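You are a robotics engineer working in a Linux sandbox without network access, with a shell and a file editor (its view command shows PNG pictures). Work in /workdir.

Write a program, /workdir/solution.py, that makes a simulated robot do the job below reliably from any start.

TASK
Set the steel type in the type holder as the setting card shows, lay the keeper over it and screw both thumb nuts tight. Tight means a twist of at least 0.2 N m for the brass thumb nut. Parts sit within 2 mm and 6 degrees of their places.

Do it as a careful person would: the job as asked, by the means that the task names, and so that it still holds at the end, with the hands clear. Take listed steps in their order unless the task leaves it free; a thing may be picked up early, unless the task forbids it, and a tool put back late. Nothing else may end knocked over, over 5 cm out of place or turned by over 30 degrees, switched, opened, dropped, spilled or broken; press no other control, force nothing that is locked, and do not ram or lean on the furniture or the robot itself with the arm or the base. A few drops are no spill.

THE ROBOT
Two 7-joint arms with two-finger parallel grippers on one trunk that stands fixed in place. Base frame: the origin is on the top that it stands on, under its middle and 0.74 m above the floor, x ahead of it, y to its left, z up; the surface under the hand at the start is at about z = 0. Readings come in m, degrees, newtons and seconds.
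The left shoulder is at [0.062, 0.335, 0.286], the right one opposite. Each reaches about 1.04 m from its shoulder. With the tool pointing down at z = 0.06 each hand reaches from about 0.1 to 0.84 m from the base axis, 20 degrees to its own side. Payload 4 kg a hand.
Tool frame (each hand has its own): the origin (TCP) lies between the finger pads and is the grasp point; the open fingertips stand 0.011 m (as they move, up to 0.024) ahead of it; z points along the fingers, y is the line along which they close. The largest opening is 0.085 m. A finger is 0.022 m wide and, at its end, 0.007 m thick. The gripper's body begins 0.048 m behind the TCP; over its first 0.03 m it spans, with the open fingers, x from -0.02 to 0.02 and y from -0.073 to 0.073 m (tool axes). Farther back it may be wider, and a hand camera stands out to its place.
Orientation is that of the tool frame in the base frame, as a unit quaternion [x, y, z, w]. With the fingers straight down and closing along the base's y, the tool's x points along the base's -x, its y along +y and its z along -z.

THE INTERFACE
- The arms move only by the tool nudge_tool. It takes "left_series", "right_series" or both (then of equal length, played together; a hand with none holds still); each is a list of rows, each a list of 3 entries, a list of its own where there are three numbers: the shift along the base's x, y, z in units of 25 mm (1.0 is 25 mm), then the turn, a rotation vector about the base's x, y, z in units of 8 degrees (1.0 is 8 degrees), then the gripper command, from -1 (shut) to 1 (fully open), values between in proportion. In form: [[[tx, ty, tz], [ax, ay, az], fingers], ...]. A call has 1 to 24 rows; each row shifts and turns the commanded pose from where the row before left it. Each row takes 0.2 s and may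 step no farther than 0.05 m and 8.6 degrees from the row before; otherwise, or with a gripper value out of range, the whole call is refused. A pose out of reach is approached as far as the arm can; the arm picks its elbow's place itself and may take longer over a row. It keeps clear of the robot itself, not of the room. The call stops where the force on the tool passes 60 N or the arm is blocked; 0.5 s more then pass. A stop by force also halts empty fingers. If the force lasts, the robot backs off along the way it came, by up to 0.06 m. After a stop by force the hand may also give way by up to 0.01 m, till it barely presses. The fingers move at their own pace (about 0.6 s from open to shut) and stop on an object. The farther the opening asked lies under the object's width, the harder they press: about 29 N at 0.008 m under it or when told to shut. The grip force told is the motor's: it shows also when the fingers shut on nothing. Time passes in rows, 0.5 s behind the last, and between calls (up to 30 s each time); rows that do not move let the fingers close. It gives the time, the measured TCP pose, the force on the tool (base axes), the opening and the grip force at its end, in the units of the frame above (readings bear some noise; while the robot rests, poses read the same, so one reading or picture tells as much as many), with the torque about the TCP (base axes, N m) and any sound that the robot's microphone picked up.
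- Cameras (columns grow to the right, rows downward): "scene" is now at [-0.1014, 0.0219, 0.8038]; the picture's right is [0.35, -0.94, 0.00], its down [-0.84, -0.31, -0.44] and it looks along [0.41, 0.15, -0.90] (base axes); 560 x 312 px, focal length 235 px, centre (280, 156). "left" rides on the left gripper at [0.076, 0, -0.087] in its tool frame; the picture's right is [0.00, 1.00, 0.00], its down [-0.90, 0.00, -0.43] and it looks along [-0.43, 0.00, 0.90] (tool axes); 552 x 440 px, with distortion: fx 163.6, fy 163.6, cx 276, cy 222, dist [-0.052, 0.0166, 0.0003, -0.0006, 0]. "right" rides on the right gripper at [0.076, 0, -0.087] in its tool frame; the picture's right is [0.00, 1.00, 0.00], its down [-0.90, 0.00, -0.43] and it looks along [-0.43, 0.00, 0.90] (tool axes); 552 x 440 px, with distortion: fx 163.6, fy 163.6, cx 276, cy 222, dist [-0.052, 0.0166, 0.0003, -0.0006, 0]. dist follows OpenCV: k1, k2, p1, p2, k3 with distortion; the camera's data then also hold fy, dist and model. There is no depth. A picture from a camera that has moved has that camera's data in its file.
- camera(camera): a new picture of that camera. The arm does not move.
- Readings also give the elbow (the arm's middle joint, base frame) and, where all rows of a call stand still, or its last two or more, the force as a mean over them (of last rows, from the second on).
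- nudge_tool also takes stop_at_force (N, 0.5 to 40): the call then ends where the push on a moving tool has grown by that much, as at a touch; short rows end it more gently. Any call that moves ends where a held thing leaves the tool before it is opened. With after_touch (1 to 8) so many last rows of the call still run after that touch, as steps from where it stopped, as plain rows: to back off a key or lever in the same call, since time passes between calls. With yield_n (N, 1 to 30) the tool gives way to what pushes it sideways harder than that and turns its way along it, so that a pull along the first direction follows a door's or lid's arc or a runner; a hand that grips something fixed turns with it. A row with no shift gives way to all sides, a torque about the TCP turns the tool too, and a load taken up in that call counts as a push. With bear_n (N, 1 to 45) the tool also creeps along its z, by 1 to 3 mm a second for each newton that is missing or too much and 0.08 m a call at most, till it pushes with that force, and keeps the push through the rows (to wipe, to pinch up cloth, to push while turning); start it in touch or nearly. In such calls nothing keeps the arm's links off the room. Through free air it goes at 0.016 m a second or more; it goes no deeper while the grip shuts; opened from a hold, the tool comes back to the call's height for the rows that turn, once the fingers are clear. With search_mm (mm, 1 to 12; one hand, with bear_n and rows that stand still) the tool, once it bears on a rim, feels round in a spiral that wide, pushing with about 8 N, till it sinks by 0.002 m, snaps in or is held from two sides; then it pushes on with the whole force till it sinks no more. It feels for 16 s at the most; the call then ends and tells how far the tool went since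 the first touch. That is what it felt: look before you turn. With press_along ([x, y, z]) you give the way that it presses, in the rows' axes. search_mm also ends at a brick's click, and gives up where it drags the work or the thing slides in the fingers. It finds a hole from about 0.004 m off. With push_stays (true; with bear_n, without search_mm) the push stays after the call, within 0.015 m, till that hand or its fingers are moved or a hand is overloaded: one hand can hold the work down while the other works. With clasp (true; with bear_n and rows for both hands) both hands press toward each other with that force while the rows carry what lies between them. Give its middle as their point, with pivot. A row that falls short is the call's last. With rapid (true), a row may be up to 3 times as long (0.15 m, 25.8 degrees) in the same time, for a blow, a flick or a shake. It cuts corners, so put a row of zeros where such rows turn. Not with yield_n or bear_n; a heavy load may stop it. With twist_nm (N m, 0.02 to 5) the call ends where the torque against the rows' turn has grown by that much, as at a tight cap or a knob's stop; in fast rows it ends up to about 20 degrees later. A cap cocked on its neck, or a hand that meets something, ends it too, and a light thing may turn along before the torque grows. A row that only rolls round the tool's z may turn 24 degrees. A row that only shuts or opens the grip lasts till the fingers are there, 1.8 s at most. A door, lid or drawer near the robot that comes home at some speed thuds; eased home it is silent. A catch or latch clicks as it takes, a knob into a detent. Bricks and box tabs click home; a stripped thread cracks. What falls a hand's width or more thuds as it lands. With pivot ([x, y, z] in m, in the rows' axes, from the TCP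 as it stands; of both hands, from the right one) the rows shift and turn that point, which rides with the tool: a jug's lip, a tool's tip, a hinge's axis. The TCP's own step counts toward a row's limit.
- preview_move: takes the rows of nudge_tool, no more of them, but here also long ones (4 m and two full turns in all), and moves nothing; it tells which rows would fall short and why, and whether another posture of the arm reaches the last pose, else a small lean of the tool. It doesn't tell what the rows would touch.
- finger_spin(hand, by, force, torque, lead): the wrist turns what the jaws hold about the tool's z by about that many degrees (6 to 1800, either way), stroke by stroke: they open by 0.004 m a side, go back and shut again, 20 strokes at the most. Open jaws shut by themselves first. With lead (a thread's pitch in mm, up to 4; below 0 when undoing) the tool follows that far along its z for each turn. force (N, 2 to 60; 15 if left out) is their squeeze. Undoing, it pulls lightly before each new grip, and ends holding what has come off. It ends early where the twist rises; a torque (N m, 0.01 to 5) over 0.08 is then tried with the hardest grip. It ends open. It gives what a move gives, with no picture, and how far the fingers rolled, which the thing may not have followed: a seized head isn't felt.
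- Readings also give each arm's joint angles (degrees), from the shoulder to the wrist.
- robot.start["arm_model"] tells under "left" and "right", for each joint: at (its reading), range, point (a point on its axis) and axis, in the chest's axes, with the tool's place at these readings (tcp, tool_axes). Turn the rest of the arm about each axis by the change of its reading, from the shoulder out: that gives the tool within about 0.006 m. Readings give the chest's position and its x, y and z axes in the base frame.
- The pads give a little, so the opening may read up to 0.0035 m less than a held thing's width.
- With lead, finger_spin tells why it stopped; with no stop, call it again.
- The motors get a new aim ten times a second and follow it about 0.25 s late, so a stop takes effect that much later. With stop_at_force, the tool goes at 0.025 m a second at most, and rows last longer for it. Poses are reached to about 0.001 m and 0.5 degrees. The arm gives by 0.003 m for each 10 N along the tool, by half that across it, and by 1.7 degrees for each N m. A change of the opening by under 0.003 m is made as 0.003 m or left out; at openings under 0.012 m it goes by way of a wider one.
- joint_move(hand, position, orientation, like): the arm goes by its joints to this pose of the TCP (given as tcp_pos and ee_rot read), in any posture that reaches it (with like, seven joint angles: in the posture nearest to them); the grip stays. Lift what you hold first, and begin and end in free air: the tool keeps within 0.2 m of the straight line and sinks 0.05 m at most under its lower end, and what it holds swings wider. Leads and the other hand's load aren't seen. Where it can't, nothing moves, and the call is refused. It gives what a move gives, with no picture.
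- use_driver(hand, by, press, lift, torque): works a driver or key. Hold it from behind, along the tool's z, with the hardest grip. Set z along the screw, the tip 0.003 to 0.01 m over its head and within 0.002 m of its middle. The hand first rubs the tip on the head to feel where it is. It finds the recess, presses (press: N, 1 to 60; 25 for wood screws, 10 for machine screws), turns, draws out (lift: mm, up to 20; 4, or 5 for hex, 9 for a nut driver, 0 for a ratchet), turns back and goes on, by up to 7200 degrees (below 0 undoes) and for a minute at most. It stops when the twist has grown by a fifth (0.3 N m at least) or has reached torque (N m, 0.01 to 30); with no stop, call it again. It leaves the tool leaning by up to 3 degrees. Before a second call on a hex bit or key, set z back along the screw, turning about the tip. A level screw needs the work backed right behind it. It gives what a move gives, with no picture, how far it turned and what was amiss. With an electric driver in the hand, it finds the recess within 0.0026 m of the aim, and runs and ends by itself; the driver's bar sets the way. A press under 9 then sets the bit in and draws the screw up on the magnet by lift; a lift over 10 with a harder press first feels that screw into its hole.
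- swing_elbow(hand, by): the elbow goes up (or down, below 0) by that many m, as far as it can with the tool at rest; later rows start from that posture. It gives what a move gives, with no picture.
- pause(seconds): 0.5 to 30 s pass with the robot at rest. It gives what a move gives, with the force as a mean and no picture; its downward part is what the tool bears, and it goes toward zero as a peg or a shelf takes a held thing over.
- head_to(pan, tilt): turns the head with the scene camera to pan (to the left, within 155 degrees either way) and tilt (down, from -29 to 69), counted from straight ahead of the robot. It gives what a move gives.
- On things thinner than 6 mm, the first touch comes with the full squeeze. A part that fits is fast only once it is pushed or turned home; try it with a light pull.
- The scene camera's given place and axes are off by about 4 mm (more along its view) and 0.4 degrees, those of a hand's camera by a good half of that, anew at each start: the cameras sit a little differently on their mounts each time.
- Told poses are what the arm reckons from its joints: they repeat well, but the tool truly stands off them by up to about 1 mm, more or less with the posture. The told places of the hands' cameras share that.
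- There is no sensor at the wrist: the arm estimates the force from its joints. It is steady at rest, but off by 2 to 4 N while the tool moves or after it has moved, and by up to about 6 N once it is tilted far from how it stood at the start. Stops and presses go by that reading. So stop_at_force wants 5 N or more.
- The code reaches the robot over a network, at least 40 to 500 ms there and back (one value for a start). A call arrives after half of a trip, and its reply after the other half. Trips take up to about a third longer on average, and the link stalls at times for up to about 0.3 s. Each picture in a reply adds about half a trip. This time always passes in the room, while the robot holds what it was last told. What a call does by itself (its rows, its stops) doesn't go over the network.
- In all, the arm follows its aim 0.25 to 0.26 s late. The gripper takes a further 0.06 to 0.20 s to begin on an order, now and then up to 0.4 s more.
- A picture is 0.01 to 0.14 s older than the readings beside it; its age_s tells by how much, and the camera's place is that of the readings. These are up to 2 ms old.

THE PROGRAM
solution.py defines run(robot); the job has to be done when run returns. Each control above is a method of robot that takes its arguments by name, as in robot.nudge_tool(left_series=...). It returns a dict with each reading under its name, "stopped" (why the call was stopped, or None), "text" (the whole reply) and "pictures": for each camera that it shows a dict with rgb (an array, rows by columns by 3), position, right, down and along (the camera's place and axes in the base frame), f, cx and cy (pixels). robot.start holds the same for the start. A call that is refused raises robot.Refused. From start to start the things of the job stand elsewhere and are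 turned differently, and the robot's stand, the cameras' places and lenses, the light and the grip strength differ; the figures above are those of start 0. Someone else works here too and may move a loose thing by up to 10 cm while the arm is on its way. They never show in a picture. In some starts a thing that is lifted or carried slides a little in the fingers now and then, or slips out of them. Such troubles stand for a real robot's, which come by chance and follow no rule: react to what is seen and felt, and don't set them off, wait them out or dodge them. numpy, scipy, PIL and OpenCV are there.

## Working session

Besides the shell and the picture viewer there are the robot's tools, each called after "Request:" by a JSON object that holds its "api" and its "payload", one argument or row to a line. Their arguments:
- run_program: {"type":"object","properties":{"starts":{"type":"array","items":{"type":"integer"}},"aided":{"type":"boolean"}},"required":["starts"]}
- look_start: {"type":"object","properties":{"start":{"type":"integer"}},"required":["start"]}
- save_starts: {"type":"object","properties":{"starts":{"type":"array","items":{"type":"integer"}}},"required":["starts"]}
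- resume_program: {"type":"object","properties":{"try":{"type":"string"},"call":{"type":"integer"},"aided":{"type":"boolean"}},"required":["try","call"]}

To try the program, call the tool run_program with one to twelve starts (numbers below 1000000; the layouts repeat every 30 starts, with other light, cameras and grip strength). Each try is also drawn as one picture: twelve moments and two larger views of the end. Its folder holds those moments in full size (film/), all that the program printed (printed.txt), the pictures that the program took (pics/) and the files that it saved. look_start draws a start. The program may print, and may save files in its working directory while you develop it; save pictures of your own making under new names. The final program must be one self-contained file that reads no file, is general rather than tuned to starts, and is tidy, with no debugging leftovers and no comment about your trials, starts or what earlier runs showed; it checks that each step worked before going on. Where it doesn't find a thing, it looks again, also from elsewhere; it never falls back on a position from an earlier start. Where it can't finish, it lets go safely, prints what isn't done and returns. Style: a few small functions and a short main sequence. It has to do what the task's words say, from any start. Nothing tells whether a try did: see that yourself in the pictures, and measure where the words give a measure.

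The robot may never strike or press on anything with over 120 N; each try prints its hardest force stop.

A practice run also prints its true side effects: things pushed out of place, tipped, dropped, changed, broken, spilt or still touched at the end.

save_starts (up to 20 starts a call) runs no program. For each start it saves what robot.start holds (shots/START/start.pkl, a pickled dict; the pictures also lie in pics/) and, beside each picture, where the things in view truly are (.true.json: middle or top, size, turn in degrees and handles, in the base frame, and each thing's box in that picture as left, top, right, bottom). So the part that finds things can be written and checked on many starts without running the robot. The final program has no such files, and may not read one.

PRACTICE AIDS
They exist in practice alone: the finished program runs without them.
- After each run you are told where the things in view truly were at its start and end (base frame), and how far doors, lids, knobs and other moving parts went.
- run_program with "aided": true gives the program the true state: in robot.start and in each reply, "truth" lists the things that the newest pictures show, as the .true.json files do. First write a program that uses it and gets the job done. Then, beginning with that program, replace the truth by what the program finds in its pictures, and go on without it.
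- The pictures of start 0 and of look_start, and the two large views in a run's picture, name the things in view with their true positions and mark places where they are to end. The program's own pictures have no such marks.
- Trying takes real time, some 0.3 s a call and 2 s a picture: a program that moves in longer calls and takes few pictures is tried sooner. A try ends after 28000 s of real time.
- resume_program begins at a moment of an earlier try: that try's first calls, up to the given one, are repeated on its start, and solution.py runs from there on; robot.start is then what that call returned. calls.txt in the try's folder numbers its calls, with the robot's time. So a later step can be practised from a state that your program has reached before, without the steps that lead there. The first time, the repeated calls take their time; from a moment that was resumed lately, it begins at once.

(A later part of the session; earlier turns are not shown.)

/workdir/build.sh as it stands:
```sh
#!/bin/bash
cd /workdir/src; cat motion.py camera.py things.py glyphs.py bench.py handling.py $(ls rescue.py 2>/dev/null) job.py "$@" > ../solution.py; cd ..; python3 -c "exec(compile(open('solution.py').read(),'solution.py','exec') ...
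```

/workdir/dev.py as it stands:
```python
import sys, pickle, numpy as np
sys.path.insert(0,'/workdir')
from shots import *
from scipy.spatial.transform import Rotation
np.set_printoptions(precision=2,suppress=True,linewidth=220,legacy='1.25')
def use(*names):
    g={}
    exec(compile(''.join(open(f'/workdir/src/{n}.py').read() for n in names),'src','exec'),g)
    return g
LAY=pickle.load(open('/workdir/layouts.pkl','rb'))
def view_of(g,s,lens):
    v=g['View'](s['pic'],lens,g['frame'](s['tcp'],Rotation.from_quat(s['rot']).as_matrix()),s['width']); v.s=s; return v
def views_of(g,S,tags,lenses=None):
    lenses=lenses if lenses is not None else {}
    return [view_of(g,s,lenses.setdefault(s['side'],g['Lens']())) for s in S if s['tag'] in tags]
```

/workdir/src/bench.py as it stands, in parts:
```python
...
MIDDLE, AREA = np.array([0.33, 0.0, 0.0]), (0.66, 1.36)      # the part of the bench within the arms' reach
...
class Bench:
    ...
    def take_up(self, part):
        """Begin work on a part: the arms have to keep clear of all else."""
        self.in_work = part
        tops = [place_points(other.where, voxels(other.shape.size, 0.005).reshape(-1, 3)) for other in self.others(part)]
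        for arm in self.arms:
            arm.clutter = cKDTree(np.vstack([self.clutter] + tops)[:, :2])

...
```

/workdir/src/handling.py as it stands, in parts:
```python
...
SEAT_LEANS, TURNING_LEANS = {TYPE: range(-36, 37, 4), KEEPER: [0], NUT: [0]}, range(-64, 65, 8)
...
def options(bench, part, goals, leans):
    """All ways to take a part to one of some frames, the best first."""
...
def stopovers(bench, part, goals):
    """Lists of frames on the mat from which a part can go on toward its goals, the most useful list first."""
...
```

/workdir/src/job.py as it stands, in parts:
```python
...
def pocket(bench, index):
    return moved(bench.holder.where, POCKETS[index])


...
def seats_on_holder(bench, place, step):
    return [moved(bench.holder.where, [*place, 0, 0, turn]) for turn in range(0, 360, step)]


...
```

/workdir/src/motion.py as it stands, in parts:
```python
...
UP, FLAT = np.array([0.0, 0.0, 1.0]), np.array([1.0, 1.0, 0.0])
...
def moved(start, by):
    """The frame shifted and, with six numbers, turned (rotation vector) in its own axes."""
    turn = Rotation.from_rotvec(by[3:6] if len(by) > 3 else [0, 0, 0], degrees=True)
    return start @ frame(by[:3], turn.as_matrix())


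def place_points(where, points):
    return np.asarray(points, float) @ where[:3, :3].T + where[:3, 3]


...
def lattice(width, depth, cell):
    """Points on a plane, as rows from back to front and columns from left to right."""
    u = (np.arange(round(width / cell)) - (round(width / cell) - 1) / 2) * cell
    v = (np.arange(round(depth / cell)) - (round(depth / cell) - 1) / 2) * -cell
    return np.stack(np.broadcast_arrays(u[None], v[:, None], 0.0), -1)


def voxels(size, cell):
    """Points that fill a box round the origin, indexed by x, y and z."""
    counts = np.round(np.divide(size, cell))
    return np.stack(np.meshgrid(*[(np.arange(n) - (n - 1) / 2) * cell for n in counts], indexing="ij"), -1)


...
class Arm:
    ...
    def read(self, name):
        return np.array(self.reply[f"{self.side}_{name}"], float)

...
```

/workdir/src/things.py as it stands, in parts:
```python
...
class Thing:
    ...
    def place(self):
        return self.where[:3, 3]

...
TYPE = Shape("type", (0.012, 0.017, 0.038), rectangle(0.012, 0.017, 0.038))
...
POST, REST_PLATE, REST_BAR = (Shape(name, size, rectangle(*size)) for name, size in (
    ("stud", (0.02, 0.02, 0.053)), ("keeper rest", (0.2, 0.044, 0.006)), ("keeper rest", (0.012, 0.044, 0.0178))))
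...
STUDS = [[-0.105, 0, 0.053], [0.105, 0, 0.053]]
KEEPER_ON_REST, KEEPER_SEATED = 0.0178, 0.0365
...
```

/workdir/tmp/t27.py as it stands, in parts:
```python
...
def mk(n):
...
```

```bash
cd /workdir && cat > tmp/t30.py <<'EOF'
exec(open('tmp/t27.py').read().split("if __name__")[0])
def mk2(n):
    b,line=mk(n)
    under = moved(b.keeper.where, -KEEPER_ON_REST * UP)
    b.rest = [Thing(REST_PLATE, under)] + [Thing(REST_BAR, moved(under, [x, 0, 0])) for x in (-0.07, 0.07)]
    pts=[place_points(t.where, voxels(t.shape.size,.005).reshape(-1,3)) for t in b.things+b.rest]
    edge=lattice(*AREA,.005).reshape(-1,3)+MIDDLE
    b.clutter=np.vstack(pts+[edge[(edge[:,0]>.6)|(edge[:,0]<.12)]])
    return b,line
if __name__=='__main__':
  for n in (0,3,5,11,22,26):
    b,line=mk2(n); out=[]; t0=time.time()
    for i,p in enumerate(line):
        b.take_up(p)
        w=options(b,p,[pocket(b,i)],SEAT_LEANS[TYPE])
        out.append(f"{w[0].arm.side[0]}{'F' if w[0].width>.015 else 'S'}{w[0].pick[4]:.0f}/{w[0].place[4]:.0f}:{len(w)}" if w else 'NONE')
    print(n,' '.join(out),f'{time.time()-t0:.1f}'); t0=time.time()
    b.take_up(b.keeper); w=options(b,b.keeper,seats_on_holder(b,KEEPER_SEATED*UP,180),[0]); print('  keeper',len(w), w and (w[0].arm.side,w[0].pick,w[0].place,w[0].cost))
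    for nut in b.nuts:
        b.take_up(nut)
        for stud in STUDS:
            w=options(b,nut,seats_on_holder(b,stud,20),[0]); print('  nut',len(w), w and (w[0].arm.side,w[0].pick,w[0].place,round(w[0].cost)),f'{time.time()-t0:.1f}'); t0=time.time()
            if not w:
                for spots in stopovers(b,nut,seats_on_holder(b,stud,20)):
                    w=options(b,nut,spots,TURNING_LEANS); print('     stop',len(spots),len(w),w and (w[0].arm.side,w[0].pick,w[0].place),f'{time.time()-t0:.1f}'); t0=time.time()
                    if w: break
EOF
./py tmp/t30.py
```

```text
0 rF24/24:17 lS-24/-24:7 rF0/-0:47 rF0/-0:47 lF-12/-12:16 rF28/28:14 rF0/-0:64 rF0/-0:64 rF0/-0:61 lF-4/-4:29 0.4
  keeper 6 ('right', array([  0.35,   0.23,   0.04, -76.  ,   0.  ]), array([  0.24,   0.23,   0.05, -90.  ,  -0.  ]), 7.016709298534876e-15)
  nut 0 [] 0.2
     stop 49 6994 ('left', array([   0.31,    0.39,    0.03, -180.  ,   -8.  ]), array([ 0.43,  0.06,  0.03, 45.  , -8.  ])) 13.8
  nut 256 ('left', array([   0.3 ,    0.39,    0.03, -160.  ,    0.  ]), array([   0.25,    0.12,    0.08, -150.  ,   -0.  ]), 17) 0.1
  nut 224 ('right', array([  0.34,   0.03,   0.03, 140.  ,   0.  ]), array([  0.24,   0.34,   0.08, -10.  ,  -0.  ]), 1) 0.2
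  nut 512 ('right', array([   0.34,    0.03,    0.03, -100.  ,    0.  ]), array([  0.25,   0.12,   0.08, -30.  ,  -0.  ]), 0) 0.2
3 lF0/-0:54 lF-4/-4:32 lF24/24:10 rS-24/-24:9 lF0/-0:40 lF0/-0:38 lF24/24:12 rS-28/-28:6 rS-28/-28:6 lF0/-0:31 0.4
  keeper 3 ('left', array([  0.28,  -0.19,   0.04, 101.  ,   0.  ]), array([ 0.19, -0.22,  0.05, 90.  , -0.  ]), 7.0167092985348775e-15)
  nut 224 ('left', array([   0.28,   -0.02,    0.03, -180.  ,    0.  ]), array([   0.19,   -0.12,    0.08, -170.  ,   -0.  ]), 0) 0.2
  nut 96 ('left', array([   0.28,   -0.02,    0.03, -120.  ,    0.  ]), array([   0.2 ,   -0.33,    0.08, -130.  ,   -0.  ]), 6) 0.2
  nut 0 [] 0.2
     stop 35 5678 ('right', array([  0.32,  -0.35,   0.03, 120.  ,  -8.  ]), array([  0.35,  -0.14,   0.03, -60.  ,  -8.  ])) 11.0
  nut 0 [] 0.1
     stop 35 5678 ('right', array([  0.32,  -0.35,   0.03, 120.  ,  -8.  ]), array([  0.35,  -0.14,   0.03, -60.  ,  -8.  ])) 10.7
5 rF0/-0:44 rF12/12:22 lF0/-0:59 lF0/-0:39 rF16/16:28 rF0/-0:35 lF0/-0:83 lF0/-0:52 lF0/-0:46 rF4/4:45 0.4
  keeper 15 ('right', array([   0.34,    0.11,    0.04, -108.  ,    0.  ]), array([  0.24,   0.13,   0.05, -90.  ,  -0.  ]), 7.016709298534876e-15)
  nut 224 ('right', array([   0.35,    0.3 ,    0.03, -180.  ,    0.  ]), array([  0.24,   0.23,   0.08, -30.  ,  -0.  ]), 1) 0.1
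  nut 480 ('right', array([  0.35,   0.3 ,   0.03, -80.  ,   0.  ]), array([  0.25,   0.02,   0.08, -30.  ,  -0.  ]), 0) 0.1
  nut 224 ('right', array([   0.34,   -0.05,    0.03, -100.  ,    0.  ]), array([  0.24,   0.23,   0.08, -30.  ,  -0.  ]), 1) 0.1
  nut 480 ('right', array([  0.34,  -0.05,   0.03, -80.  ,   0.  ]), array([  0.25,   0.03,   0.08, -30.  ,  -0.  ]), 0) 0.1
11 rF20/20:7 lS-24/-24:7 rF0/-0:47 rF0/-0:49 lS-20/-20:9 rF28/28:9 rF0/-0:66 rF0/-0:66 rF0/-0:62 lF0/-0:19 0.4
  keeper 6 ('right', array([  0.33,   0.22,   0.04, -80.  ,   0.  ]), array([  0.24,   0.23,   0.05, -90.  ,  -0.  ]), 7.016709298534876e-15)
  nut 0 [] 0.2
     stop 35 3352 ('left', array([   0.29,    0.39,    0.03, -160.  ,   -8.  ]), array([ 0.31, -0.06,  0.03, 20.  , -8.  ])) 10.5
  nut 0 [] 0.1
     stop 48 4372 ('left', array([   0.29,    0.39,    0.03, -160.  ,   -8.  ]), array([  0.35,   0.42,   0.03, 155.  ,  -8.  ])) 12.6
  nut 224 ('right', array([  0.33,   0.03,   0.03, 140.  ,   0.  ]), array([  0.24,   0.34,   0.08, -10.  ,  -0.  ]), 1) 0.2
  nut 512 ('right', array([   0.33,    0.03,    0.03, -100.  ,    0.  ]), array([  0.24,   0.12,   0.08, -30.  ,  -0.  ]), 0) 0.2
22 lF0/-0:90 rF0/-0:69 lF16/16:8 rF-4/-4:13 lF0/-0:67 lF0/-0:67 lF12/12:23 lF24/24:19 lF28/28:10 lF0/-0:56 0.5
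  keeper 18 ('left', array([ 0.38, -0.17,  0.04, 72.  ,  0.  ]), array([ 0.24, -0.17,  0.05, 90.  , -0.  ]), 7.016709298534876e-15)
  nut 448 ('left', array([   0.38,    0.04,    0.03, -160.  ,    0.  ]), array([   0.24,   -0.07,    0.08, -150.  ,   -0.  ]), 1) 0.2
  nut 256 ('left', array([   0.38,    0.04,    0.03, -180.  ,    0.  ]), array([   0.25,   -0.28,    0.08, -170.  ,   -0.  ]), 0) 0.1
  nut 224 ('right', array([   0.41,   -0.35,    0.03, -120.  ,    0.  ]), array([  0.24,  -0.06,   0.08, -30.  ,  -0.  ]), 8) 0.2
  nut 0 [] 0.1
     stop 57 10126 ('right', array([   0.41,   -0.35,    0.03, -180.  ,    0.  ]), array([  0.43,  -0.26,   0.03, 180.  ,  -0.  ])) 12.3
26 rF0/-0:23 rF16/16:16 rF-4/-4:38 lF-8/-8:38 rF16/16:17 rS0/-0:9 rF0/-0:69 lF0/-0:67 lF0/-0:52 rF4/4:27 0.5
  keeper 15 ('right', array([  0.26,   0.18,   0.04, -90.  ,   0.  ]), array([  0.2 ,   0.13,   0.05, -90.  ,  -0.  ]), 7.016709298534876e-15)
  nut 0 [] 0.2
     stop 78 11042 ('right', array([   0.3 ,    0.34,    0.03, -100.  ,    8.  ]), array([  0.35,   0.14,   0.03, -55.  ,   8.  ])) 14.6
  nut 0 [] 0.2
     stop 87 11600 ('right', array([   0.3 ,    0.34,    0.03, -100.  ,    8.  ]), array([  0.35,   0.14,   0.03, -55.  ,   8.  ])) 15.0
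  nut 224 ('right', array([  0.35,  -0.07,   0.03, -60.  ,   0.  ]), array([  0.19,   0.23,   0.08, -10.  ,  -0.  ]), 1) 0.1
  nut 448 ('right', array([   0.35,   -0.07,    0.03, -100.  ,    0.  ]), array([  0.2 ,   0.03,   0.08, -30.  ,  -0.  ]), 1) 0.1
```

```bash
cd /workdir && ./build.sh devlog.py && nproc
```

```text
1661 solution.py
2
```

Request:
{"api": "run_program", "payload": {
  "starts": [3,5,9,19,20,22,28,18,26],
  "aided": true
}}

```text
start 3: the program ran to its end; ended at 1196 s after 596 calls; force stops 0; side effects: none; picture: runs/029_start3/film.png
truly, at the start (base frame, m): figure seven type middle [0.116, 0.115, 0.025], turned -86.0 degrees; figure two type middle [0.177, 0.103, 0.025], turned -86.0 degrees; letter p type middle [0.181, 0.039, 0.025], turned -86.0 degrees; figure three type middle [0.193, -0.494, 0.025], turned -88.0 degrees; figure seven type middle [0.252, -0.476, 0.025], turned -88.0 degrees; figure four type middle [0.254, -0.54, 0.025], turned -88.0 degrees; type keeper middle [0.279, -0.194, 0.02], turned -79.0 degrees; brass thumb nut middle [0.284, -0.019, 0.008], turned -111.0 degrees; brass thumb nut middle [0.321, -0.351, 0.008], turned -121.0 degrees; type holder leaflet middle [0.49, -0.573, 0.133], turned -98.0 degrees; setting card middle [0.508, -0.058, 0.133], turned -101.0 degrees; letter f type middle [0.253, -0.508, 0.025], turned -88.0 degrees; keeper rest middle [0.279, -0.194, 0.009], turned -79.0 degrees; type block middle [0.223, -0.509, 0.008], turned -88.0 degrees; type holder middle [0.195, -0.22, 0.027], turned -90.0 degrees; letter r type middle [0.192, -0.462, 0.025], turned -88.0 degrees
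truly, at the end (base frame, m): figure seven type middle [0.195, -0.162, 0.027], turned -91.0 degrees; dash type middle [0.194, -0.226, 0.027], turned -91.0 degrees; letter k type middle [0.195, -0.146, 0.027], turned -91.0 degrees; figure two type middle [0.194, -0.21, 0.027], turned -91.0 degrees; letter p type middle [0.192, -0.29, 0.027], turned -91.0 degrees; figure three type middle [0.195, -0.178, 0.027], turned -91.0 degrees; figure five type middle [0.195, -0.194, 0.027], turned -91.0 degrees; letter l type middle [0.193, -0.274, 0.027], turned -91.0 degrees; figure seven type middle [0.193, -0.242, 0.027], turned -90.0 degrees; figure four type middle [0.193, -0.258, 0.027], turned -91.0 degrees; type keeper middle [0.194, -0.218, 0.039], turned -91.0 degrees; brass thumb nut middle [0.196, -0.112, 0.049], turned 8.0 degrees; brass thumb nut middle [0.192, -0.324, 0.049], turned 101.0 degrees; letter f type middle [0.253, -0.508, 0.025], turned -88.0 degrees; type block middle [0.223, -0.509, 0.008], turned -88.0 degrees; letter r type middle [0.191, -0.462, 0.025], turned -88.0 degrees

start 5: the program ran to its end; ended at 1459 s after 735 calls; force stops 0; side effects: none; picture: runs/029_start5/film.png
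truly, at the start (base frame, m): figure seven type middle [0.205, 0.402, 0.025], turned -74.0 degrees; dash type middle [0.223, 0.34, 0.025], turned -74.0 degrees; letter k type middle [0.232, 0.31, 0.025], turned -74.0 degrees; figure two type middle [0.267, 0.403, 0.025], turned -74.0 degrees; letter p type middle [0.285, 0.342, 0.025], turned -74.0 degrees; figure three type middle [0.185, -0.128, 0.025], turned -126.0 degrees; figure five type middle [0.166, -0.154, 0.025], turned -126.0 degrees; letter l type middle [0.148, -0.18, 0.025], turned -126.0 degrees; figure seven type middle [0.243, -0.15, 0.025], turned -126.0 degrees; figure four type middle [0.206, -0.202, 0.025], turned -126.0 degrees; type keeper middle [0.343, 0.113, 0.02], turned -108.0 degrees; brass thumb nut middle [0.352, 0.297, 0.008], turned -90.0 degrees; brass thumb nut middle [0.341, -0.048, 0.008], turned -90.0 degrees; keeper rest middle [0.343, 0.113, 0.009], turned -108.0 degrees; type holder middle [0.245, 0.13, 0.027], turned -90.0 degrees; letter r type middle [0.204, -0.102, 0.025], turned -126.0 degrees
truly, at the end (base frame, m): figure seven type middle [0.245, 0.186, 0.027], turned -90.0 degrees; dash type middle [0.245, 0.122, 0.027], turned -90.0 degrees; letter k type middle [0.245, 0.202, 0.027], turned -90.0 degrees; figure two type middle [0.245, 0.138, 0.027], turned -90.0 degrees; letter p type middle [0.245, 0.058, 0.027], turned -90.0 degrees; figure three type middle [0.245, 0.17, 0.027], turned -90.0 degrees; figure five type middle [0.245, 0.154, 0.027], turned -90.0 degrees; letter l type middle [0.245, 0.074, 0.027], turned -90.0 degrees; figure seven type middle [0.245, 0.106, 0.027], turned -90.0 degrees; figure four type middle [0.245, 0.09, 0.027],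 turned -89.0 degrees; type keeper middle [0.245, 0.13, 0.039], turned -90.0 degrees; brass thumb nut middle [0.245, 0.024, 0.049], turned 53.0 degrees; brass thumb nut middle [0.245, 0.236, 0.049], turned 33.0 degrees; outer plate middle [0.212, -0.807, 0.02], turned -90.0 degrees; push-on clip middle [0.267, -0.807, 0.019], turned -90.0 degrees; outer plate middle [0.322, -0.807, 0.02], turned -90.0 degrees

start 9: the program ran to its end; ended at 3701 s after 2140 calls; force stops 0; side effects: none; picture: runs/029_start9/film.png
truly, at the start (base frame, m): figure seven type middle [0.185, 0.429, 0.025], turned -115.0 degrees; dash type middle [0.158, 0.371, 0.025], turned -115.0 degrees; letter k type middle [0.145, 0.342, 0.025], turned -115.0 degrees; figure two type middle [0.233, 0.389, 0.025], turned -115.0 degrees; letter p type middle [0.206, 0.331, 0.025], turned -115.0 degrees; figure three type middle [0.153, -0.156, 0.025], turned -77.0 degrees; figure five type middle [0.161, -0.187, 0.025], turned -77.0 degrees; letter l type middle [0.168, -0.218, 0.025], turned -77.0 degrees; figure seven type middle [0.208, -0.127, 0.025], turned -77.0 degrees; figure four type middle [0.223, -0.189, 0.025], turned -77.0 degrees; type keeper middle [0.282, 0.11, 0.02], turned -88.0 degrees; brass thumb nut middle [0.315, 0.349, 0.008], turned -56.0 degrees; brass thumb nut middle [0.298, -0.099, 0.008], turned -110.0 degrees; type holder leaflet middle [0.512, -0.198, 0.133], turned -87.0 degrees; keeper rest middle [0.282, 0.11, 0.009], turned -88.0 degrees; letter f type middle [0.215, -0.158, 0.025], turned -77.0 degrees
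truly, at the end (base frame, m): type keeper middle [0.196, 0.13, 0.039], turned -90.0 degrees; brass thumb nut middle [0.315, 0.349, 0.008], turned -56.0 degrees; brass thumb nut middle [0.198, 0.236, 0.049], turned 29.0 degrees; outer plate middle [0.162, -0.807, 0.02], turned -90.0 degrees; push-on clip middle [0.217, -0.807, 0.019], turned -90.0 degrees; outer plate middle [0.272, -0.807, 0.02], turned -90.0 degrees; plate board middle [0.245, -0.86, 0.011], turned -90.0 degrees; push-on clip middle [0.327, -0.807, 0.019], turned -90.0 degrees; inner plate middle [0.162, -0.913, 0.02], turned -90.0 degrees; inner plate middle [0.217, -0.913, 0.02], turned -90.0 degrees; inner plate middle [0.272, -0.913, 0.02], turned -90.0 degrees; nylon roller middle [0.275, -1.015, 0.008], turned -90.0 degrees; letter e type middle [0.171, 0.4, 0.025], turned -115.0 degrees
Stopped: the right arm was stopped: None. Not done: screwing the thumb nuts tight.

start 19: the program ran to its end; ended at 1914 s after 1069 calls; force stops 0; side effects: none; picture: runs/029_start19/film.png
truly, at the start (base frame, m): figure seven type middle [0.237, 0.441, 0.025], turned -102.0 degrees; dash type middle [0.224, 0.379, 0.025], turned -102.0 degrees; letter k type middle [0.217, 0.347, 0.025], turned -102.0 degrees; figure two type middle [0.293, 0.413, 0.025], turned -102.0 degrees; letter p type middle [0.279, 0.35, 0.025], turned -102.0 degrees; figure three type middle [0.142, -0.085, 0.025], turned -126.0 degrees; figure five type middle [0.124, -0.11, 0.025], turned -126.0 degrees; letter l type middle [0.105, -0.136, 0.025], turned -126.0 degrees; figure seven type middle [0.2, -0.107, 0.025], turned -126.0 degrees; figure four type middle [0.162, -0.159, 0.025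], turned -126.0 degrees; type keeper middle [0.353, 0.117, 0.02], turned -91.0 degrees; brass thumb nut middle [0.382, 0.316, 0.008], turned -77.0 degrees; brass thumb nut middle [0.348, -0.054, 0.008], turned -114.0 degrees; keeper rest middle [0.353, 0.117, 0.009], turned -91.0 degrees; type holder middle [0.245, 0.13, 0.027], turned -90.0 degrees; letter r type middle [0.161, -0.059, 0.025], turned -126.0 degrees
truly, at the end (base frame, m): figure seven type middle [0.246, 0.105, 0.027], turned -91.0 degrees; dash type middle [0.246, 0.121, 0.027], turned -91.0 degrees; letter k type middle [0.248, 0.201, 0.027], turned -91.0 degrees; figure two type middle [0.247, 0.137, 0.027], turned -90.0 degrees; letter p type middle [0.245, 0.057, 0.027], turned -91.0 degrees; figure three type middle [0.247, 0.169, 0.027], turned -91.0 degrees; figure five type middle [0.247, 0.153, 0.027], turned -91.0 degrees; letter l type middle [0.246, 0.073, 0.027], turned -91.0 degrees; figure seven type middle [0.247, 0.185, 0.027], turned -91.0 degrees; figure four type middle [0.246, 0.089, 0.027], turned -91.0 degrees; type keeper middle [0.246, 0.129, 0.039], turned -91.0 degrees; brass thumb nut middle [0.245, 0.023, 0.049], turned -113.0 degrees; brass thumb nut middle [0.248, 0.235, 0.049], turned 53.0 degrees; outer plate middle [0.212, -0.807, 0.02], turned -90.0 degrees; push-on clip middle [0.267, -0.807, 0.019], turned -90.0 degrees; outer plate middle [0.322, -0.807, 0.02], turned -90.0 degrees

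start 20: the program ran to its end; ended at 2139 s after 726 calls; force stops 0; side effects: none; picture: runs/029_start20/film.png
truly, at the start (base frame, m): figure seven type middle [0.183, 0.452, 0.025], turned -69.0 degrees; dash type middle [0.206, 0.392, 0.025], turned -69.0 degrees; letter k type middle [0.217, 0.362, 0.025], turned -69.0 degrees; figure two type middle [0.245, 0.458, 0.025], turned -69.0 degrees; letter p type middle [0.267, 0.398, 0.025], turned -69.0 degrees; figure three type middle [0.193, -0.091, 0.025], turned -73.0 degrees; figure five type middle [0.202, -0.122, 0.025], turned -73.0 degrees; letter l type middle [0.211, -0.153, 0.025], turned -73.0 degrees; figure seven type middle [0.246, -0.059, 0.025], turned -73.0 degrees; figure four type middle [0.264, -0.12, 0.025], turned -73.0 degrees; type keeper middle [0.401, 0.176, 0.02], turned -90.0 degrees; brass thumb nut middle [0.358, 0.381, 0.008], turned -106.0 degrees; brass thumb nut middle [0.356, -0.059, 0.008], turned -81.0 degrees; keeper rest middle [0.401, 0.176, 0.009], turned -90.0 degrees; type holder middle [0.295, 0.18, 0.027], turned -90.0 degrees; letter f type middle [0.255, -0.089, 0.025], turned -73.0 degrees
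truly, at the end (base frame, m): figure seven type middle [0.295, 0.236, 0.027], turned -90.0 degrees; dash type middle [0.295, 0.172, 0.027], turned -90.0 degrees; figure two type middle [0.295, 0.188, 0.027], turned -90.0 degrees; letter p type middle [0.294, 0.108, 0.027], turned -90.0 degrees; figure three type middle [0.295, 0.22, 0.027], turned -90.0 degrees; figure five type middle [0.295, 0.204, 0.027], turned -90.0 degrees; letter l type middle [0.295, 0.124, 0.027], turned -90.0 degrees; figure seven type middle [0.295, 0.156, 0.027], turned -90.0 degrees; figure four type middle [0.294, 0.14, 0.027], turned -90.0 degrees; type keeper middle [0.295, 0.18, 0.039], turned -90.0 degrees; brass thumb nut middle [0.294, 0.074, 0.049], turned -28.0 degrees; brass thumb nut middle [0.295, 0.286, 0.049], turned 71.0 degrees; outer plate middle [0.262, -0.757, 0.02], turned -90.0 degrees; push-on clip middle [0.317, -0.757, 0.019], turned -90.0 degrees; inner plate middle [0.262, -0.863, 0.02], turned -90.0 degrees; inner plate middle [0.317, -0.863, 0.02], turned -90.0 degrees

start 22: the program ran to its end; ended at 1219 s after 663 calls; force stops 0; side effects: none; picture: runs/029_start22/film.png
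truly, at the start (base frame, m): figure seven type middle [0.141, 0.078, 0.025], turned -60.0 degrees; dash type middle [0.173, 0.022, 0.025], turned -60.0 degrees; letter k type middle [0.189, -0.005, 0.025], turned -60.0 degrees; figure two type middle [0.201, 0.094, 0.025], turned -60.0 degrees; letter p type middle [0.233, 0.039, 0.025], turned -60.0 degrees; figure three type middle [0.218, -0.445, 0.025], turned -56.0 degrees; figure five type middle [0.236, -0.472, 0.025], turned -56.0 degrees; letter l type middle [0.253, -0.498, 0.025], turned -56.0 degrees; figure seven type middle [0.258, -0.398, 0.025], turned -56.0 degrees; figure four type middle [0.294, -0.452, 0.025], turned -56.0 degrees; type keeper middle [0.379, -0.172, 0.02], turned -108.0 degrees; brass thumb nut middle [0.38, 0.035, 0.008], turned -108.0 degrees; brass thumb nut middle [0.413, -0.348, 0.008], turned -107.0 degrees; setting card middle [0.588, -0.014, 0.133], turned -94.0 degrees; type holder leaflet middle [0.565, -0.497, 0.133], turned -93.0 degrees; figure one type middle [0.217, 0.066, 0.025], turned -60.0 degrees
truly, at the end (base frame, m): figure seven type middle [0.245, -0.194, 0.027], turned -90.0 degrees; dash type middle [0.245, -0.178, 0.027], turned -90.0 degrees; letter k type middle [0.245, -0.098, 0.027], turned -90.0 degrees; figure two type middle [0.245, -0.162, 0.027], turned -90.0 degrees; letter p type middle [0.245, -0.242, 0.027], turned -90.0 degrees; figure three type middle [0.245, -0.13, 0.027], turned -90.0 degrees; figure five type middle [0.245, -0.146, 0.027], turned -91.0 degrees; letter l type middle [0.245, -0.226, 0.027], turned -91.0 degrees; figure seven type middle [0.245, -0.114, 0.027], turned -90.0 degrees; figure four type middle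 [0.245, -0.21, 0.027], turned -90.0 degrees; type keeper middle [0.245, -0.17, 0.039], turned -90.0 degrees; brass thumb nut middle [0.245, -0.276, 0.049], turned 69.0 degrees; brass thumb nut middle [0.245, -0.064, 0.049], turned -12.0 degrees; letter r type middle [0.199, -0.419, 0.025], turned -56.0 degrees; type block middle [0.251, -0.441, 0.008], turned -56.0 degrees; letter f type middle [0.276, -0.425, 0.025], turned -56.0 degrees

start 28: the program ran to its end; ended at 1071 s after 577 calls; force stops 0; side effects: none; picture: runs/029_start28/film.png
truly, at the start (base frame, m): figure seven type middle [0.181, 0.435, 0.025], turned -76.0 degrees; dash type middle [0.196, 0.373, 0.025], turned -76.0 degrees; letter k type middle [0.204, 0.342, 0.025], turned -76.0 degrees; figure two type middle [0.243, 0.434, 0.025], turned -76.0 degrees; letter p type middle [0.258, 0.372, 0.025], turned -76.0 degrees; figure three type middle [0.174, -0.056, 0.025], turned -71.0 degrees; figure five type middle [0.184, -0.086, 0.025], turned -71.0 degrees; letter l type middle [0.194, -0.116, 0.025], turned -71.0 degrees; figure seven type middle [0.225, -0.021, 0.025], turned -71.0 degrees; figure four type middle [0.246, -0.082, 0.025], turned -71.0 degrees; type keeper middle [0.395, 0.171, 0.02], turned -91.0 degrees; brass thumb nut middle [0.35, 0.401, 0.008], turned -106.0 degrees; brass thumb nut middle [0.327, -0.005, 0.008], turned -116.0 degrees; letter f type middle [0.236, -0.052, 0.025], turned -71.0 degrees; figure one type middle [0.251, 0.403, 0.025], turned -76.0 degrees; setting card middle [0.601, 0.319, 0.133], turned -80.0 degrees
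truly, at the end (base frame, m): figure seven type middle [0.295, 0.156, 0.027], turned -91.0 degrees; dash type middle [0.295, 0.171, 0.027], turned -91.0 degrees; letter k type middle [0.296, 0.251, 0.027], turned -91.0 degrees; figure two type middle [0.295, 0.188, 0.027], turned -91.0 degrees; letter p type middle [0.294, 0.108, 0.027], turned -91.0 degrees; figure three type middle [0.295, 0.22, 0.027], turned -91.0 degrees; figure five type middle [0.295, 0.204, 0.027], turned -91.0 degrees; letter l type middle [0.294, 0.124, 0.027], turned -91.0 degrees; figure seven type middle [0.295, 0.236, 0.027], turned -91.0 degrees; figure four type middle [0.294, 0.14, 0.027], turned -91.0 degrees; type keeper middle [0.295, 0.18, 0.039], turned -90.0 degrees; brass thumb nut middle [0.293, 0.074, 0.049], turned -163.0 degrees; brass thumb nut middle [0.296, 0.286, 0.049], turned 47.0 degrees; outer plate middle [0.262, -0.757, 0.02], turned -90.0 degrees; push-on clip middle [0.317, -0.757, 0.019], turned -90.0 degrees; inner plate middle [0.262, -0.863, 0.02], turned -90.0 degrees

start 18: the program ran to its end; ended at 1430 s after 630 calls; force stops 0; side effects: none; picture: runs/029_start18/film.png
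truly, at the start (base frame, m): figure seven type middle [0.177, 0.516, 0.025], turned -96.0 degrees; dash type middle [0.17, 0.452, 0.025], turned -96.0 degrees; letter k type middle [0.167, 0.421, 0.025], turned -96.0 degrees; figure two type middle [0.235, 0.494, 0.025], turned -96.0 degrees; letter p type middle [0.228, 0.43, 0.025], turned -96.0 degrees; figure three type middle [0.199, -0.025, 0.025], turned -92.0 degrees; figure five type middle [0.198, -0.057, 0.025], turned -92.0 degrees; letter l type middle [0.197, -0.089, 0.025], turned -92.0 degrees; figure seven type middle [0.259, -0.011, 0.025], turned -92.0 degrees; figure four type middle [0.258, -0.075, 0.025], turned -92.0 degrees; type keeper middle [0.365, 0.208, 0.02], turned -100.0 degrees; brass thumb nut middle [0.373, 0.453, 0.008], turned -117.0 degrees; brass thumb nut middle [0.278, 0.068, 0.008], turned -80.0 degrees; setting card middle [0.527, 0.345, 0.133], turned -90.0 degrees; figure one type middle [0.232, 0.462, 0.025], turned -96.0 degrees; letter f type middle [0.259, -0.043, 0.025], turned -92.0 degrees
truly, at the end (base frame, m): figure seven type middle [0.245, 0.206, 0.027], turned -90.0 degrees; dash type middle [0.245, 0.222, 0.027], turned -90.0 degrees; figure two type middle [0.245, 0.238, 0.027], turned -90.0 degrees; letter p type middle [0.244, 0.158, 0.027], turned -90.0 degrees; letter l type middle [0.245, 0.174, 0.027], turned -90.0 degrees; figure four type middle [0.245, 0.19, 0.027], turned -90.0 degrees; type keeper middle [0.245, 0.23, 0.039], turned -90.0 degrees; brass thumb nut middle [0.244, 0.124, 0.049], turned -19.0 degrees; brass thumb nut middle [0.245, 0.336, 0.049], turned 28.0 degrees; outer plate middle [0.212, -0.707, 0.02], turned -90.0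 degrees; inner plate middle [0.212, -0.813, 0.02], turned -90.0 degrees; push-on clip middle [0.267, -0.707, 0.019], turned -90.0 degrees; inner plate middle [0.267, -0.813, 0.02], turned -90.0 degrees; plate board middle [0.295, -0.76, 0.011], turned -90.0 degrees; outer plate middle [0.322, -0.707, 0.02], turned -90.0 degrees; inner plate middle [0.322, -0.813, 0.02], turned -90.0 degrees

start 26: the program ran to its end; ended at 1374 s after 705 calls; force stops 0; side effects: none; picture: runs/029_start26/film.png
truly, at the start (base frame, m): figure seven type middle [0.154, 0.431, 0.025], turned -77.0 degrees; dash type middle [0.168, 0.369, 0.025], turned -77.0 degrees; letter k type middle [0.175, 0.337, 0.025], turned -77.0 degrees; figure two type middle [0.216, 0.429, 0.025], turned -77.0 degrees; letter p type middle [0.23, 0.367, 0.025], turned -77.0 degrees; figure seven type middle [0.184, -0.06, 0.025], turned -62.0 degrees; figure four type middle [0.215, -0.116, 0.025], turned -62.0 degrees; type keeper middle [0.262, 0.176, 0.02], turned -90.0 degrees; brass thumb nut middle [0.302, 0.347, 0.008], turned -98.0 degrees; brass thumb nut middle [0.35, -0.066, 0.008], turned -63.0 degrees; setting card middle [0.496, 0.373, 0.133], turned -75.0 degrees; figure one type middle [0.223, 0.398, 0.025], turned -77.0 degrees; keeper rest middle [0.262, 0.176, 0.009], turned -90.0 degrees; type holder middle [0.195, 0.13, 0.027], turned -90.0 degrees; type block middle [0.194, 0.391, 0.008], turned -77.0 degrees; letter e type middle [0.161, 0.4, 0.025], turned -77.0 degrees
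truly, at the end (base frame, m): figure seven type middle [0.194, 0.104, 0.027], turned -91.0 degrees; dash type middle [0.194, 0.12, 0.027], turned -90.0 degrees; letter k type middle [0.195, 0.2, 0.027], turned -91.0 degrees; figure two type middle [0.194, 0.136, 0.027], turned -91.0 degrees; letter p type middle [0.193, 0.056, 0.027], turned -90.0 degrees; figure three type middle [0.195, 0.168, 0.027], turned -91.0 degrees; figure five type middle [0.194, 0.152, 0.027], turned -91.0 degrees; letter l type middle [0.194, 0.072, 0.027], turned -91.0 degrees; figure seven type middle [0.195, 0.184, 0.027], turned -91.0 degrees; figure four type middle [0.194, 0.088, 0.027], turned -92.0 degrees; type keeper middle [0.194, 0.128, 0.039], turned -91.0 degrees; brass thumb nut middle [0.193, 0.022, 0.049], turned -37.0 degrees; brass thumb nut middle [0.195, 0.234, 0.049], turned 116.0 degrees; outer plate middle [0.162, -0.807, 0.02], turned -90.0 degrees; push-on clip middle [0.217, -0.807, 0.019], turned -90.0 degrees; outer plate middle [0.272, -0.807, 0.02], turned -90.0 degrees
```

```bash
cd /workdir; for n in 3 5 9 19 20 22 28 18 26; do echo "=== $n"; grep -E "TROUBLE|SHORT|LOOKED|closely|refined|finds|resists|tighten|SOUND|put down" runs/029_start$n/log.txt | cut -c1-230 | head -40; done
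```

```text
=== 3
[849s 707]   resists True turned -2
[849s 707]   tighten True 69.7
[909s 758]   put down [   0.27    0.06    0.07 -149.07   -8.15]
[1182s 1033]   resists True turned -3
[1182s 1033]   tighten True 67.3
=== 5
[446s 324] TROUBLE a part slipped out of the fingers call 324
[491s 357]   finds [(1.2, [244.9, -151.6, 18.8]), (1.19, [244.5, -151.4, 19.2]), (1.18, [238.8, -160.1, 23.3])]
[491s 363]   refined [238.0, -159.1, 20.5] up [-1.  0.  0.] border [0.43] filled [0.64] views 5
[491s 363]   closely at [251.9, -143.2, 30.0] True shot 53
[491s 363] LOOKED FOR type [250.9, -145.1, 21.0] tilt 90.0 figure seven type err [1.0, -0.1, -1.0] yaw 97.5 tilt 74
[529s 389]   put down [ 0.21 -0.32  0.07 45.13 65.96]
[586s 428]   finds [(1.27, [206.6, -326.9, 6.2]), (1.02, [204.0, -327.9, 6.2]), (-0.56, [179.9, -374.0, 61.2])]
[586s 434]   refined [206.4, -326.9, 5.7] up [ 1. -0. -0.] border [0.45] filled [0.67] views 5
[586s 434]   closely at [190.0, -340.0, 19.0] True shot 60
[586s 434] LOOKED FOR type [192.6, -340.0, 6.0] tilt 90.0 figure seven type err [2.4, 0.1, 0.0] yaw -110.4 tilt 90
[640s 469]   put down [ 0.32 -0.37  0.07 44.87 50.04]
[727s 522]   closely at [310.0, -380.0, 19.0] True shot 66
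[727s 522] LOOKED FOR type [310.0, -380.0, 0.0] tilt 0.0 figure seven type err [0.0, 0.0, 0.0] yaw 0.0 tilt 0
[1197s 944]   resists True turned -9
[1197s 944]   tighten True 71.5
[1446s 1203]   resists True turned -9
[1446s 1203]   tighten True 69.8
=== 9
[256s 187] TROUBLE the type in the hand and the holder cannot be made out call 184
[276s 203]   put down [  0.11   0.14   0.1  -89.17  -8.07]
[392s 279]   closely at [110.0, 140.0, 19.0] True shot 36
[392s 279] LOOKED FOR type [110.0, 140.0, 0.0] tilt 0.0 dash type err [0.0, 0.0, 0.0] yaw -1.0 tilt 0
[1003s 804]     SHORT right resists_twist new rows 10 pose [ 0.18  0.23  0.06 -9.75  0.64] q [ 58.7  56.3 -37.7  74.4  34.6  61.3  69.5] elbow [ 0.25 -0.04  0.52] []
[1003s 804] TROUBLE the right arm was stopped: None call 589
[1045s 836]   finds [(0.93, [196.6, 235.2, 55.0]), (0.79, [196.7, 235.0, 48.5]), (0.71, [197.8, 233.8, 52.0])]
[1045s 840]   refined [197.9, 236.4, 49.2] up [ 0. -0.  1.] border [0.71] filled [0.09] views 5
[1045s 840]   closely at [196.9, 235.0, 30.0] False shot 82
[1075s 865]   finds [(0.87, [196.6, 235.0, 56.2]), (0.87, [196.7, 235.3, 55.8]), (0.38, [204.6, 131.5, 41.6])]
[1105s 885]   finds [(0.96, [197.7, 234.1, 54.6]), (0.85, [196.8, 236.4, 49.0]), (0.83, [198.1, 235.6, 49.0])]
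[1105s 890]   refined [197.6, 235.6, 56.6] up [ 0. -0. -1.] border [0.73] filled [0.16] views 5
[1105s 890]   closely at [196.6, 235.0, 56.2] False shot 92
[1137s 911]   finds [(0.96, [196.6, 235.0, 55.7]), (0.94, [197.4, 234.8, 55.0]), (0.72, [198.5, 237.0, 45.5])]
[1137s 916]   refined [197.6, 236.8, 53.9] up [-0.  0. -1.] border [0.73] filled [0.11] views 5
[1137s 916]   closely at [196.7, 235.3, 55.8] False shot 97
[1192s 950]   finds [(0.8, [315.5, 348.5, 13.7]), (0.18, [223.2, 172.2, 59.1]), (0.17, [222.9, 170.9, 57.4])]
[1243s 981]   finds [(0.93, [314.4, 348.7, 14.9]), (0.93, [314.6, 348.5, 14.7]), (0.93, [314.4, 349.0, 15.3])]
[1243s 985]   refined [314.0, 348.6, 8.8] up [-0. -0.  1.] border [0.88] filled [0.] views 5
[1243s 985]   closely at [315.5, 348.5, 13.7] False shot 107
[1302s 1020]     SHORT right try_travel views rows 45 pose [   0.51   -0.2     0.26 -129.62   -9.64] q [  9.9  31.2 -16.3  74.7  12.9  83.9  23.5] elbow [ 0.27 -0.3   0.65] []
[1302s 1020] TROUBLE the right arm was stopped: None call 769
[1340s 1049]   finds [(1.0, [198.6, 235.5, 54.3]), (0.93, [197.4, 236.6, 48.0]), (0.93, [197.5, 236.4, 48.7])]
[1340s 1054]   refined [198.0, 236.5, 53.6] up [ 0.  0. -1.] border [0.78] filled [0.14] views 5
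[1340s 1054]   closely at [196.9, 235.0, 30.0] False shot 118
[1376s 1087]   finds [(0.87, [196.6, 235.3, 55.1]), (0.83, [196.1, 236.6, 49.3]), (0.38, [204.9, 120.5, 35.8])]
[1407s 1110]   finds [(0.94, [198.1, 235.0, 56.3]), (0.93, [196.8, 234.6, 55.3]), (0.89, [197.4, 234.6, 54.2])]
[1407s 1114]   refined [197.1, 235.9, 50.6] up [-0. -0.  1.] border [0.69] filled [0.09] views 5
[1407s 1114]   closely at [196.6, 235.3, 55.1] False shot 128
[1437s 1138]   finds [(0.96, [196.0, 235.8, 55.6]), (0.9, [198.5, 236.5, 49.4]), (0.89, [197.1, 236.1, 48.5])]
[1437s 1143]   refined [197.3, 235.9, 56.7] up [ 0.  0. -1.] border [0.72] filled [0.16] views 5
[1437s 1143]   closely at [196.1, 236.6, 49.3] False shot 133
[1491s 1186]   finds [(0.23, [222.9, 144.6, 60.7]), (0.2, [225.1, 205.1, 62.7]), (0.2, [225.5, 204.6, 63.3])]
[1548s 1229]   finds [(0.92, [315.4, 348.9, 14.5]), (0.17, [198.5, 256.1, 51.7]), (0.16, [204.1, 254.9, 55.7])]
[1609s 1268]   finds [(0.68, [315.4, 349.2, 14.2]), (0.68, [314.4, 349.2, 14.8]), (0.68, [313.7, 348.7, 13.9])]
[1609s 1272]   refined [314.7, 349.0, 8.0] up [0. 0. 1.] border [0.63] filled [0.] views 5
[1609s 1272]   closely at [315.4, 348.9, 14.5] False shot 148
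[1638s 1296]   finds [(0.82, [197.7, 236.7, 53.8]), (0.81, [196.7, 236.7, 55.2]), (0.0, [-63.1, 448.8, 65.5])]
[1667s 1316]   finds [(0.98, [196.6, 235.0, 54.9]), (0.98, [197.1, 235.0, 54.9]), (0.91, [197.1, 236.4, 50.6])]
[1667s 1320]   refined [197.4, 236.3, 56.8] up [-0.  0. -1.] border [0.74] filled [0.17] views 5
=== 19
[124s 83] TROUBLE a part slipped out of the fingers call 76
[224s 149]   finds [(1.44, [224.6, 346.9, 22.4]), (0.97, [223.6, 347.3, 21.9]), (0.61, [223.0, 378.0, 22.5])]
[224s 155]   refined [224.7, 346.9, 22.9] up [ 0.03 -0.96  0.29] border [0.91] filled [0.43] views 5
[224s 155]   closely at [216.9, 347.2, 30.0] True shot 25
[224s 155] LOOKED FOR type [206.7, 349.4, 17.3] tilt 72.9 letter k type err [-0.3, -0.1, -0.1] yaw 0.5 tilt 73
[272s 187]   put down [  0.34  -0.29   0.08 135.54  32.62]
[327s 221]   closely at [350.0, -300.0, 19.0] True shot 31
[327s 221] LOOKED FOR type [350.0, -300.0, 0.0] tilt 0.0 letter k type err [0.0, 0.0, 0.0] yaw -1.0 tilt 0
[329s 222] TROUBLE no clear way for the left hand call 200
[374s 251]   closely at [350.0, -300.0, 19.0] True shot 37
[374s 251] LOOKED FOR type [350.0, -300.0, 0.0] tilt 0.0 letter k type err [0.0, 0.0, 0.0] yaw -1.0 tilt 0
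[395s 266] TROUBLE a part slipped out of the fingers call 246
[439s 298]   finds [(0.18, [246.3, 54.2, 15.4]), (0.13, [246.0, 55.5, 16.8]), (-0.12, [250.1, 26.7, 14.4])]
[439s 304]   refined [246.1, 54.9, 15.6] up [0.39 0.32 0.86] border [0.18] filled [-0.07] views 5
[439s 304]   closely at [226.2, 24.3, 30.0] False shot 45
[474s 333]   finds [(1.33, [254.3, -37.5, 7.7]), (0.46, [244.9, 145.3, 20.8]), (0.39, [244.5, 145.3, 21.0])]
[508s 359]   finds [(1.65, [254.5, -37.1, 5.7]), (-0.39, [221.5, -71.2, 7.9]), (-0.76, [242.3, 0.1, 24.5])]
[508s 366]   refined [254.5, -37.6, 6.7] up [-1.  0.  0.] border [0.73] filled [0.86] views 5
[508s 366]   closely at [254.3, -37.5, 7.7] True shot 55
[508s 366] LOOKED FOR type [254.0, -18.6, 6.7] tilt 90.0 letter k type err [-0.5, 0.4, 0.7] yaw -91.0 tilt 90
[562s 400]   put down [ 0.32 -0.32  0.07 45.12 57.82]
[628s 440]   closely at [310.0, -340.0, 19.0] True shot 61
[628s 440] LOOKED FOR type [310.0, -340.0, 0.0] tilt 0.0 letter k type err [0.0, 0.0, 0.0] yaw 0.0 tilt 0
[659s 458] TROUBLE a part slipped out of the fingers call 400
[703s 489]   finds [(-0.08, [250.2, 28.0, 15.9]), (-0.09, [250.1, 28.1, 16.1]), (-0.13, [242.6, 26.4, 15.4])]
[703s 495]   refined [249.6, 28.8, 12.3] up [ 0.5   0.52 -0.7 ] border [-0.1] filled [-0.05] views 5
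[703s 495]   closely at [246.3, 4.9, 30.0] False shot 69
[744s 529]   finds [(1.41, [268.2, -59.5, 6.6]), (1.17, [268.8, -58.4, 7.3]), (0.43, [245.1, 76.0, 20.4])]
[783s 556]   finds [(1.65, [267.8, -59.2, 6.9]), (-0.53, [226.8, -84.3, 6.5]), (-0.69, [237.8, -26.0, 73.1])]
[783s 562]   refined [268.2, -59.8, 6.5] up [-1.  0. -0.] border [0.74] filled [0.83] views 5
[783s 562]   closely at [268.2, -59.5, 6.6] True shot 79
[783s 562] LOOKED FOR type [274.4, -41.9, 6.5] tilt 90.0 letter k type err [0.2, 0.2, 0.5] yaw -69.9 tilt 90
[836s 595]   put down [ 0.32 -0.32  0.07 45.18 57.75]
[898s 632]   closely at [310.0, -340.0, 19.0] True shot 85
[898s 632] LOOKED FOR type [310.0, -340.0, 0.0] tilt 0.0 letter k type err [-1.0, 1.0, 0.0] yaw 0.0 tilt 0
[1234s 902]     SHORT left new insert rows 2 pose [ 0.24  0.09  0.07 90.69 -9.31] q [ 47.5  30.2 -15.9 124.6  21.5  36.5  11.6] elbow [0.21 0.18 0.65] []
[1411s 1046]     SHORT right new insert rows 2 pose [  0.24   0.24   0.07 -30.15  -0.19] q [ 47.   65.1 -59.4  69.5  54.8  73.6  45.5] elbow [ 0.33 -0.06  0.47] []
[1542s 1188]   resists False turned -60
[1624s 1281]   resists True turned -10
[1624s 1281]   tighten True 71.0
=== 20
[969s 728]   tighten False 72.4
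[1398s 1128] TROUBLE a thumb nut does not come tight call 502
[1450s 1171]   finds [(1.26, [295.9, 286.8, 62.0]), (0.96, [294.3, 284.8, 57.3]), (0.38, [299.2, 286.6, 36.3])]
[1450s 1176]   refined [295.4, 286.7, 62.1] up [ 0. -0. -1.] border [0.81] filled [0.43] views 5
[1450s 1176]   closely at [295.7, 287.7, 30.0] True shot 75
[1450s 1176] LOOKED FOR nut [295.4, 286.7, 70.1] tilt 180.0 brass thumb nut err [0.4, 0.7, 5.1] yaw 175.5 tilt 0
[1450s 1185] TROUBLE no hand can take the nut to its place call 536
[1498s 1214] TROUBLE no clear way for the right hand call 556
[1525s 1233] TROUBLE no clear way for the right hand call 575
[1552s 1250] TROUBLE no clear way for the right hand call 594
[1600s 1283]   finds [(1.29, [295.8, 286.8, 62.6]), (1.29, [296.3, 286.2, 62.4]), (1.23, [295.7, 286.5, 56.5])]
[1600s 1287]   refined [295.5, 286.6, 56.7] up [-0. -0.  1.] border [0.85] filled [0.37] views 5
[1600s 1287]      align look_closely 0.6 [-0.1, 0.3, -0.5] [ 0.  0. -0.]
[1600s 1287]   closely at [295.8, 286.7, 30.0] True shot 94
[1600s 1287] LOOKED FOR nut [295.8, 286.7, 48.2] tilt 0.0 brass thumb nut err [0.8, 0.7, -0.8] yaw -172.6 tilt 0
[1830s 1499]   resists True turned -9
[1830s 1499]   tighten True 69.4
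[2125s 1842]   resists True turned -6
[2125s 1842]   tighten True 70.2
=== 22
[573s 433] TROUBLE no clear way for the left hand call 461
[589s 444] TROUBLE no clear way for the left hand call 475
[642s 480]   finds [(1.83, [412.1, -347.3, 9.2]), (1.81, [411.2, -346.6, 13.7]), (-0.9, [349.9, -410.8, 80.9])]
[642s 484]   refined [411.8, -346.9, 8.8] up [-0.  0.  1.] border [0.84] filled [0.93] views 5
[642s 484]      align look_closely 0.87 [-0.4, 0.5, -0.3] [ 0. -0. -0.]
[642s 484]   closely at [411.4, -347.7, 8.0] True shot 76
[642s 484] LOOKED FOR nut [411.6, -347.5, 0.6] tilt 0.0 brass thumb nut err [-1.4, 0.5, 0.6] yaw -129.1 tilt 0
[886s 720]   resists True turned -6
[886s 720]   tighten True 70.4
[934s 755] TROUBLE a part slipped out of the fingers call 589
[967s 779]   finds [(1.88, [160.8, -199.2, 13.9]), (-0.6, [213.6, -205.1, 67.9]), (-0.63, [213.2, -205.0, 67.5])]
[967s 783]   refined [161.2, -198.9, 8.5] up [-0. -0.  1.] border [0.92] filled [0.95] views 5
[967s 783]      align look_closely 0.99 [0.2, 0.4, -0.7] [-0. -0. -0.]
[967s 783]   closely at [177.8, -223.4, 30.0] True shot 90
[967s 783] LOOKED FOR nut [161.4, -199.3, 0.0] tilt 0.0 brass thumb nut err [-1.6, 0.7, 0.0] yaw -128.5 tilt 0
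[1204s 1024]   resists True turned -14
[1204s 1024]   tighten True 69.4
=== 28
[799s 656]   resists True turned -16
[799s 656]   tighten True 65.7
[1059s 903]   resists True turned -13
[1059s 903]   tighten True 70.0
=== 18
[1039s 804]   resists True turned -9
[1039s 804]   tighten True 71.3
[1048s 810] TROUBLE no clear way for the right hand call 526
[1082s 829] TROUBLE no clear way for the right hand call 546
[1155s 873]   finds [(1.88, [370.9, 452.8, 10.1]), (1.86, [372.2, 453.2, 14.7]), (-0.95, [316.4, 406.0, 70.3])]
[1155s 877]   refined [371.5, 452.7, 9.1] up [-0.  0.  1.] border [0.83] filled [0.97] views 5
[1155s 877]      align look_closely 0.64 [0.6, 0.4, -0.3] [ 0.  0. -0.]
[1155s 877]   closely at [372.5, 453.4, 8.0] True shot 80
[1155s 877] LOOKED FOR nut [370.9, 452.4, 0.8] tilt 0.0 brass thumb nut err [-2.1, -0.6, 0.8] yaw -77.8 tilt 0
[1416s 1141]   resists True turned -30
[1416s 1141]   tighten True 69.1
=== 26
[135s 91] TROUBLE a part slipped out of the fingers call 83
[252s 163]   closely at [174.9, 337.8, 30.0] True shot 25
[252s 163] LOOKED FOR type [175.1, 337.8, 6.0] tilt 0.0 letter k type err [-0.9, 0.8, -0.0] yaw 0.1 tilt 0
[1043s 855]   resists True turned -13
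[1043s 855]   tighten True 71.5
[1095s 900]   put down [  0.35   0.14   0.08 -59.61   7.61]
[1361s 1205]   resists True turned -30
[1361s 1205]   tighten True 69.8
```

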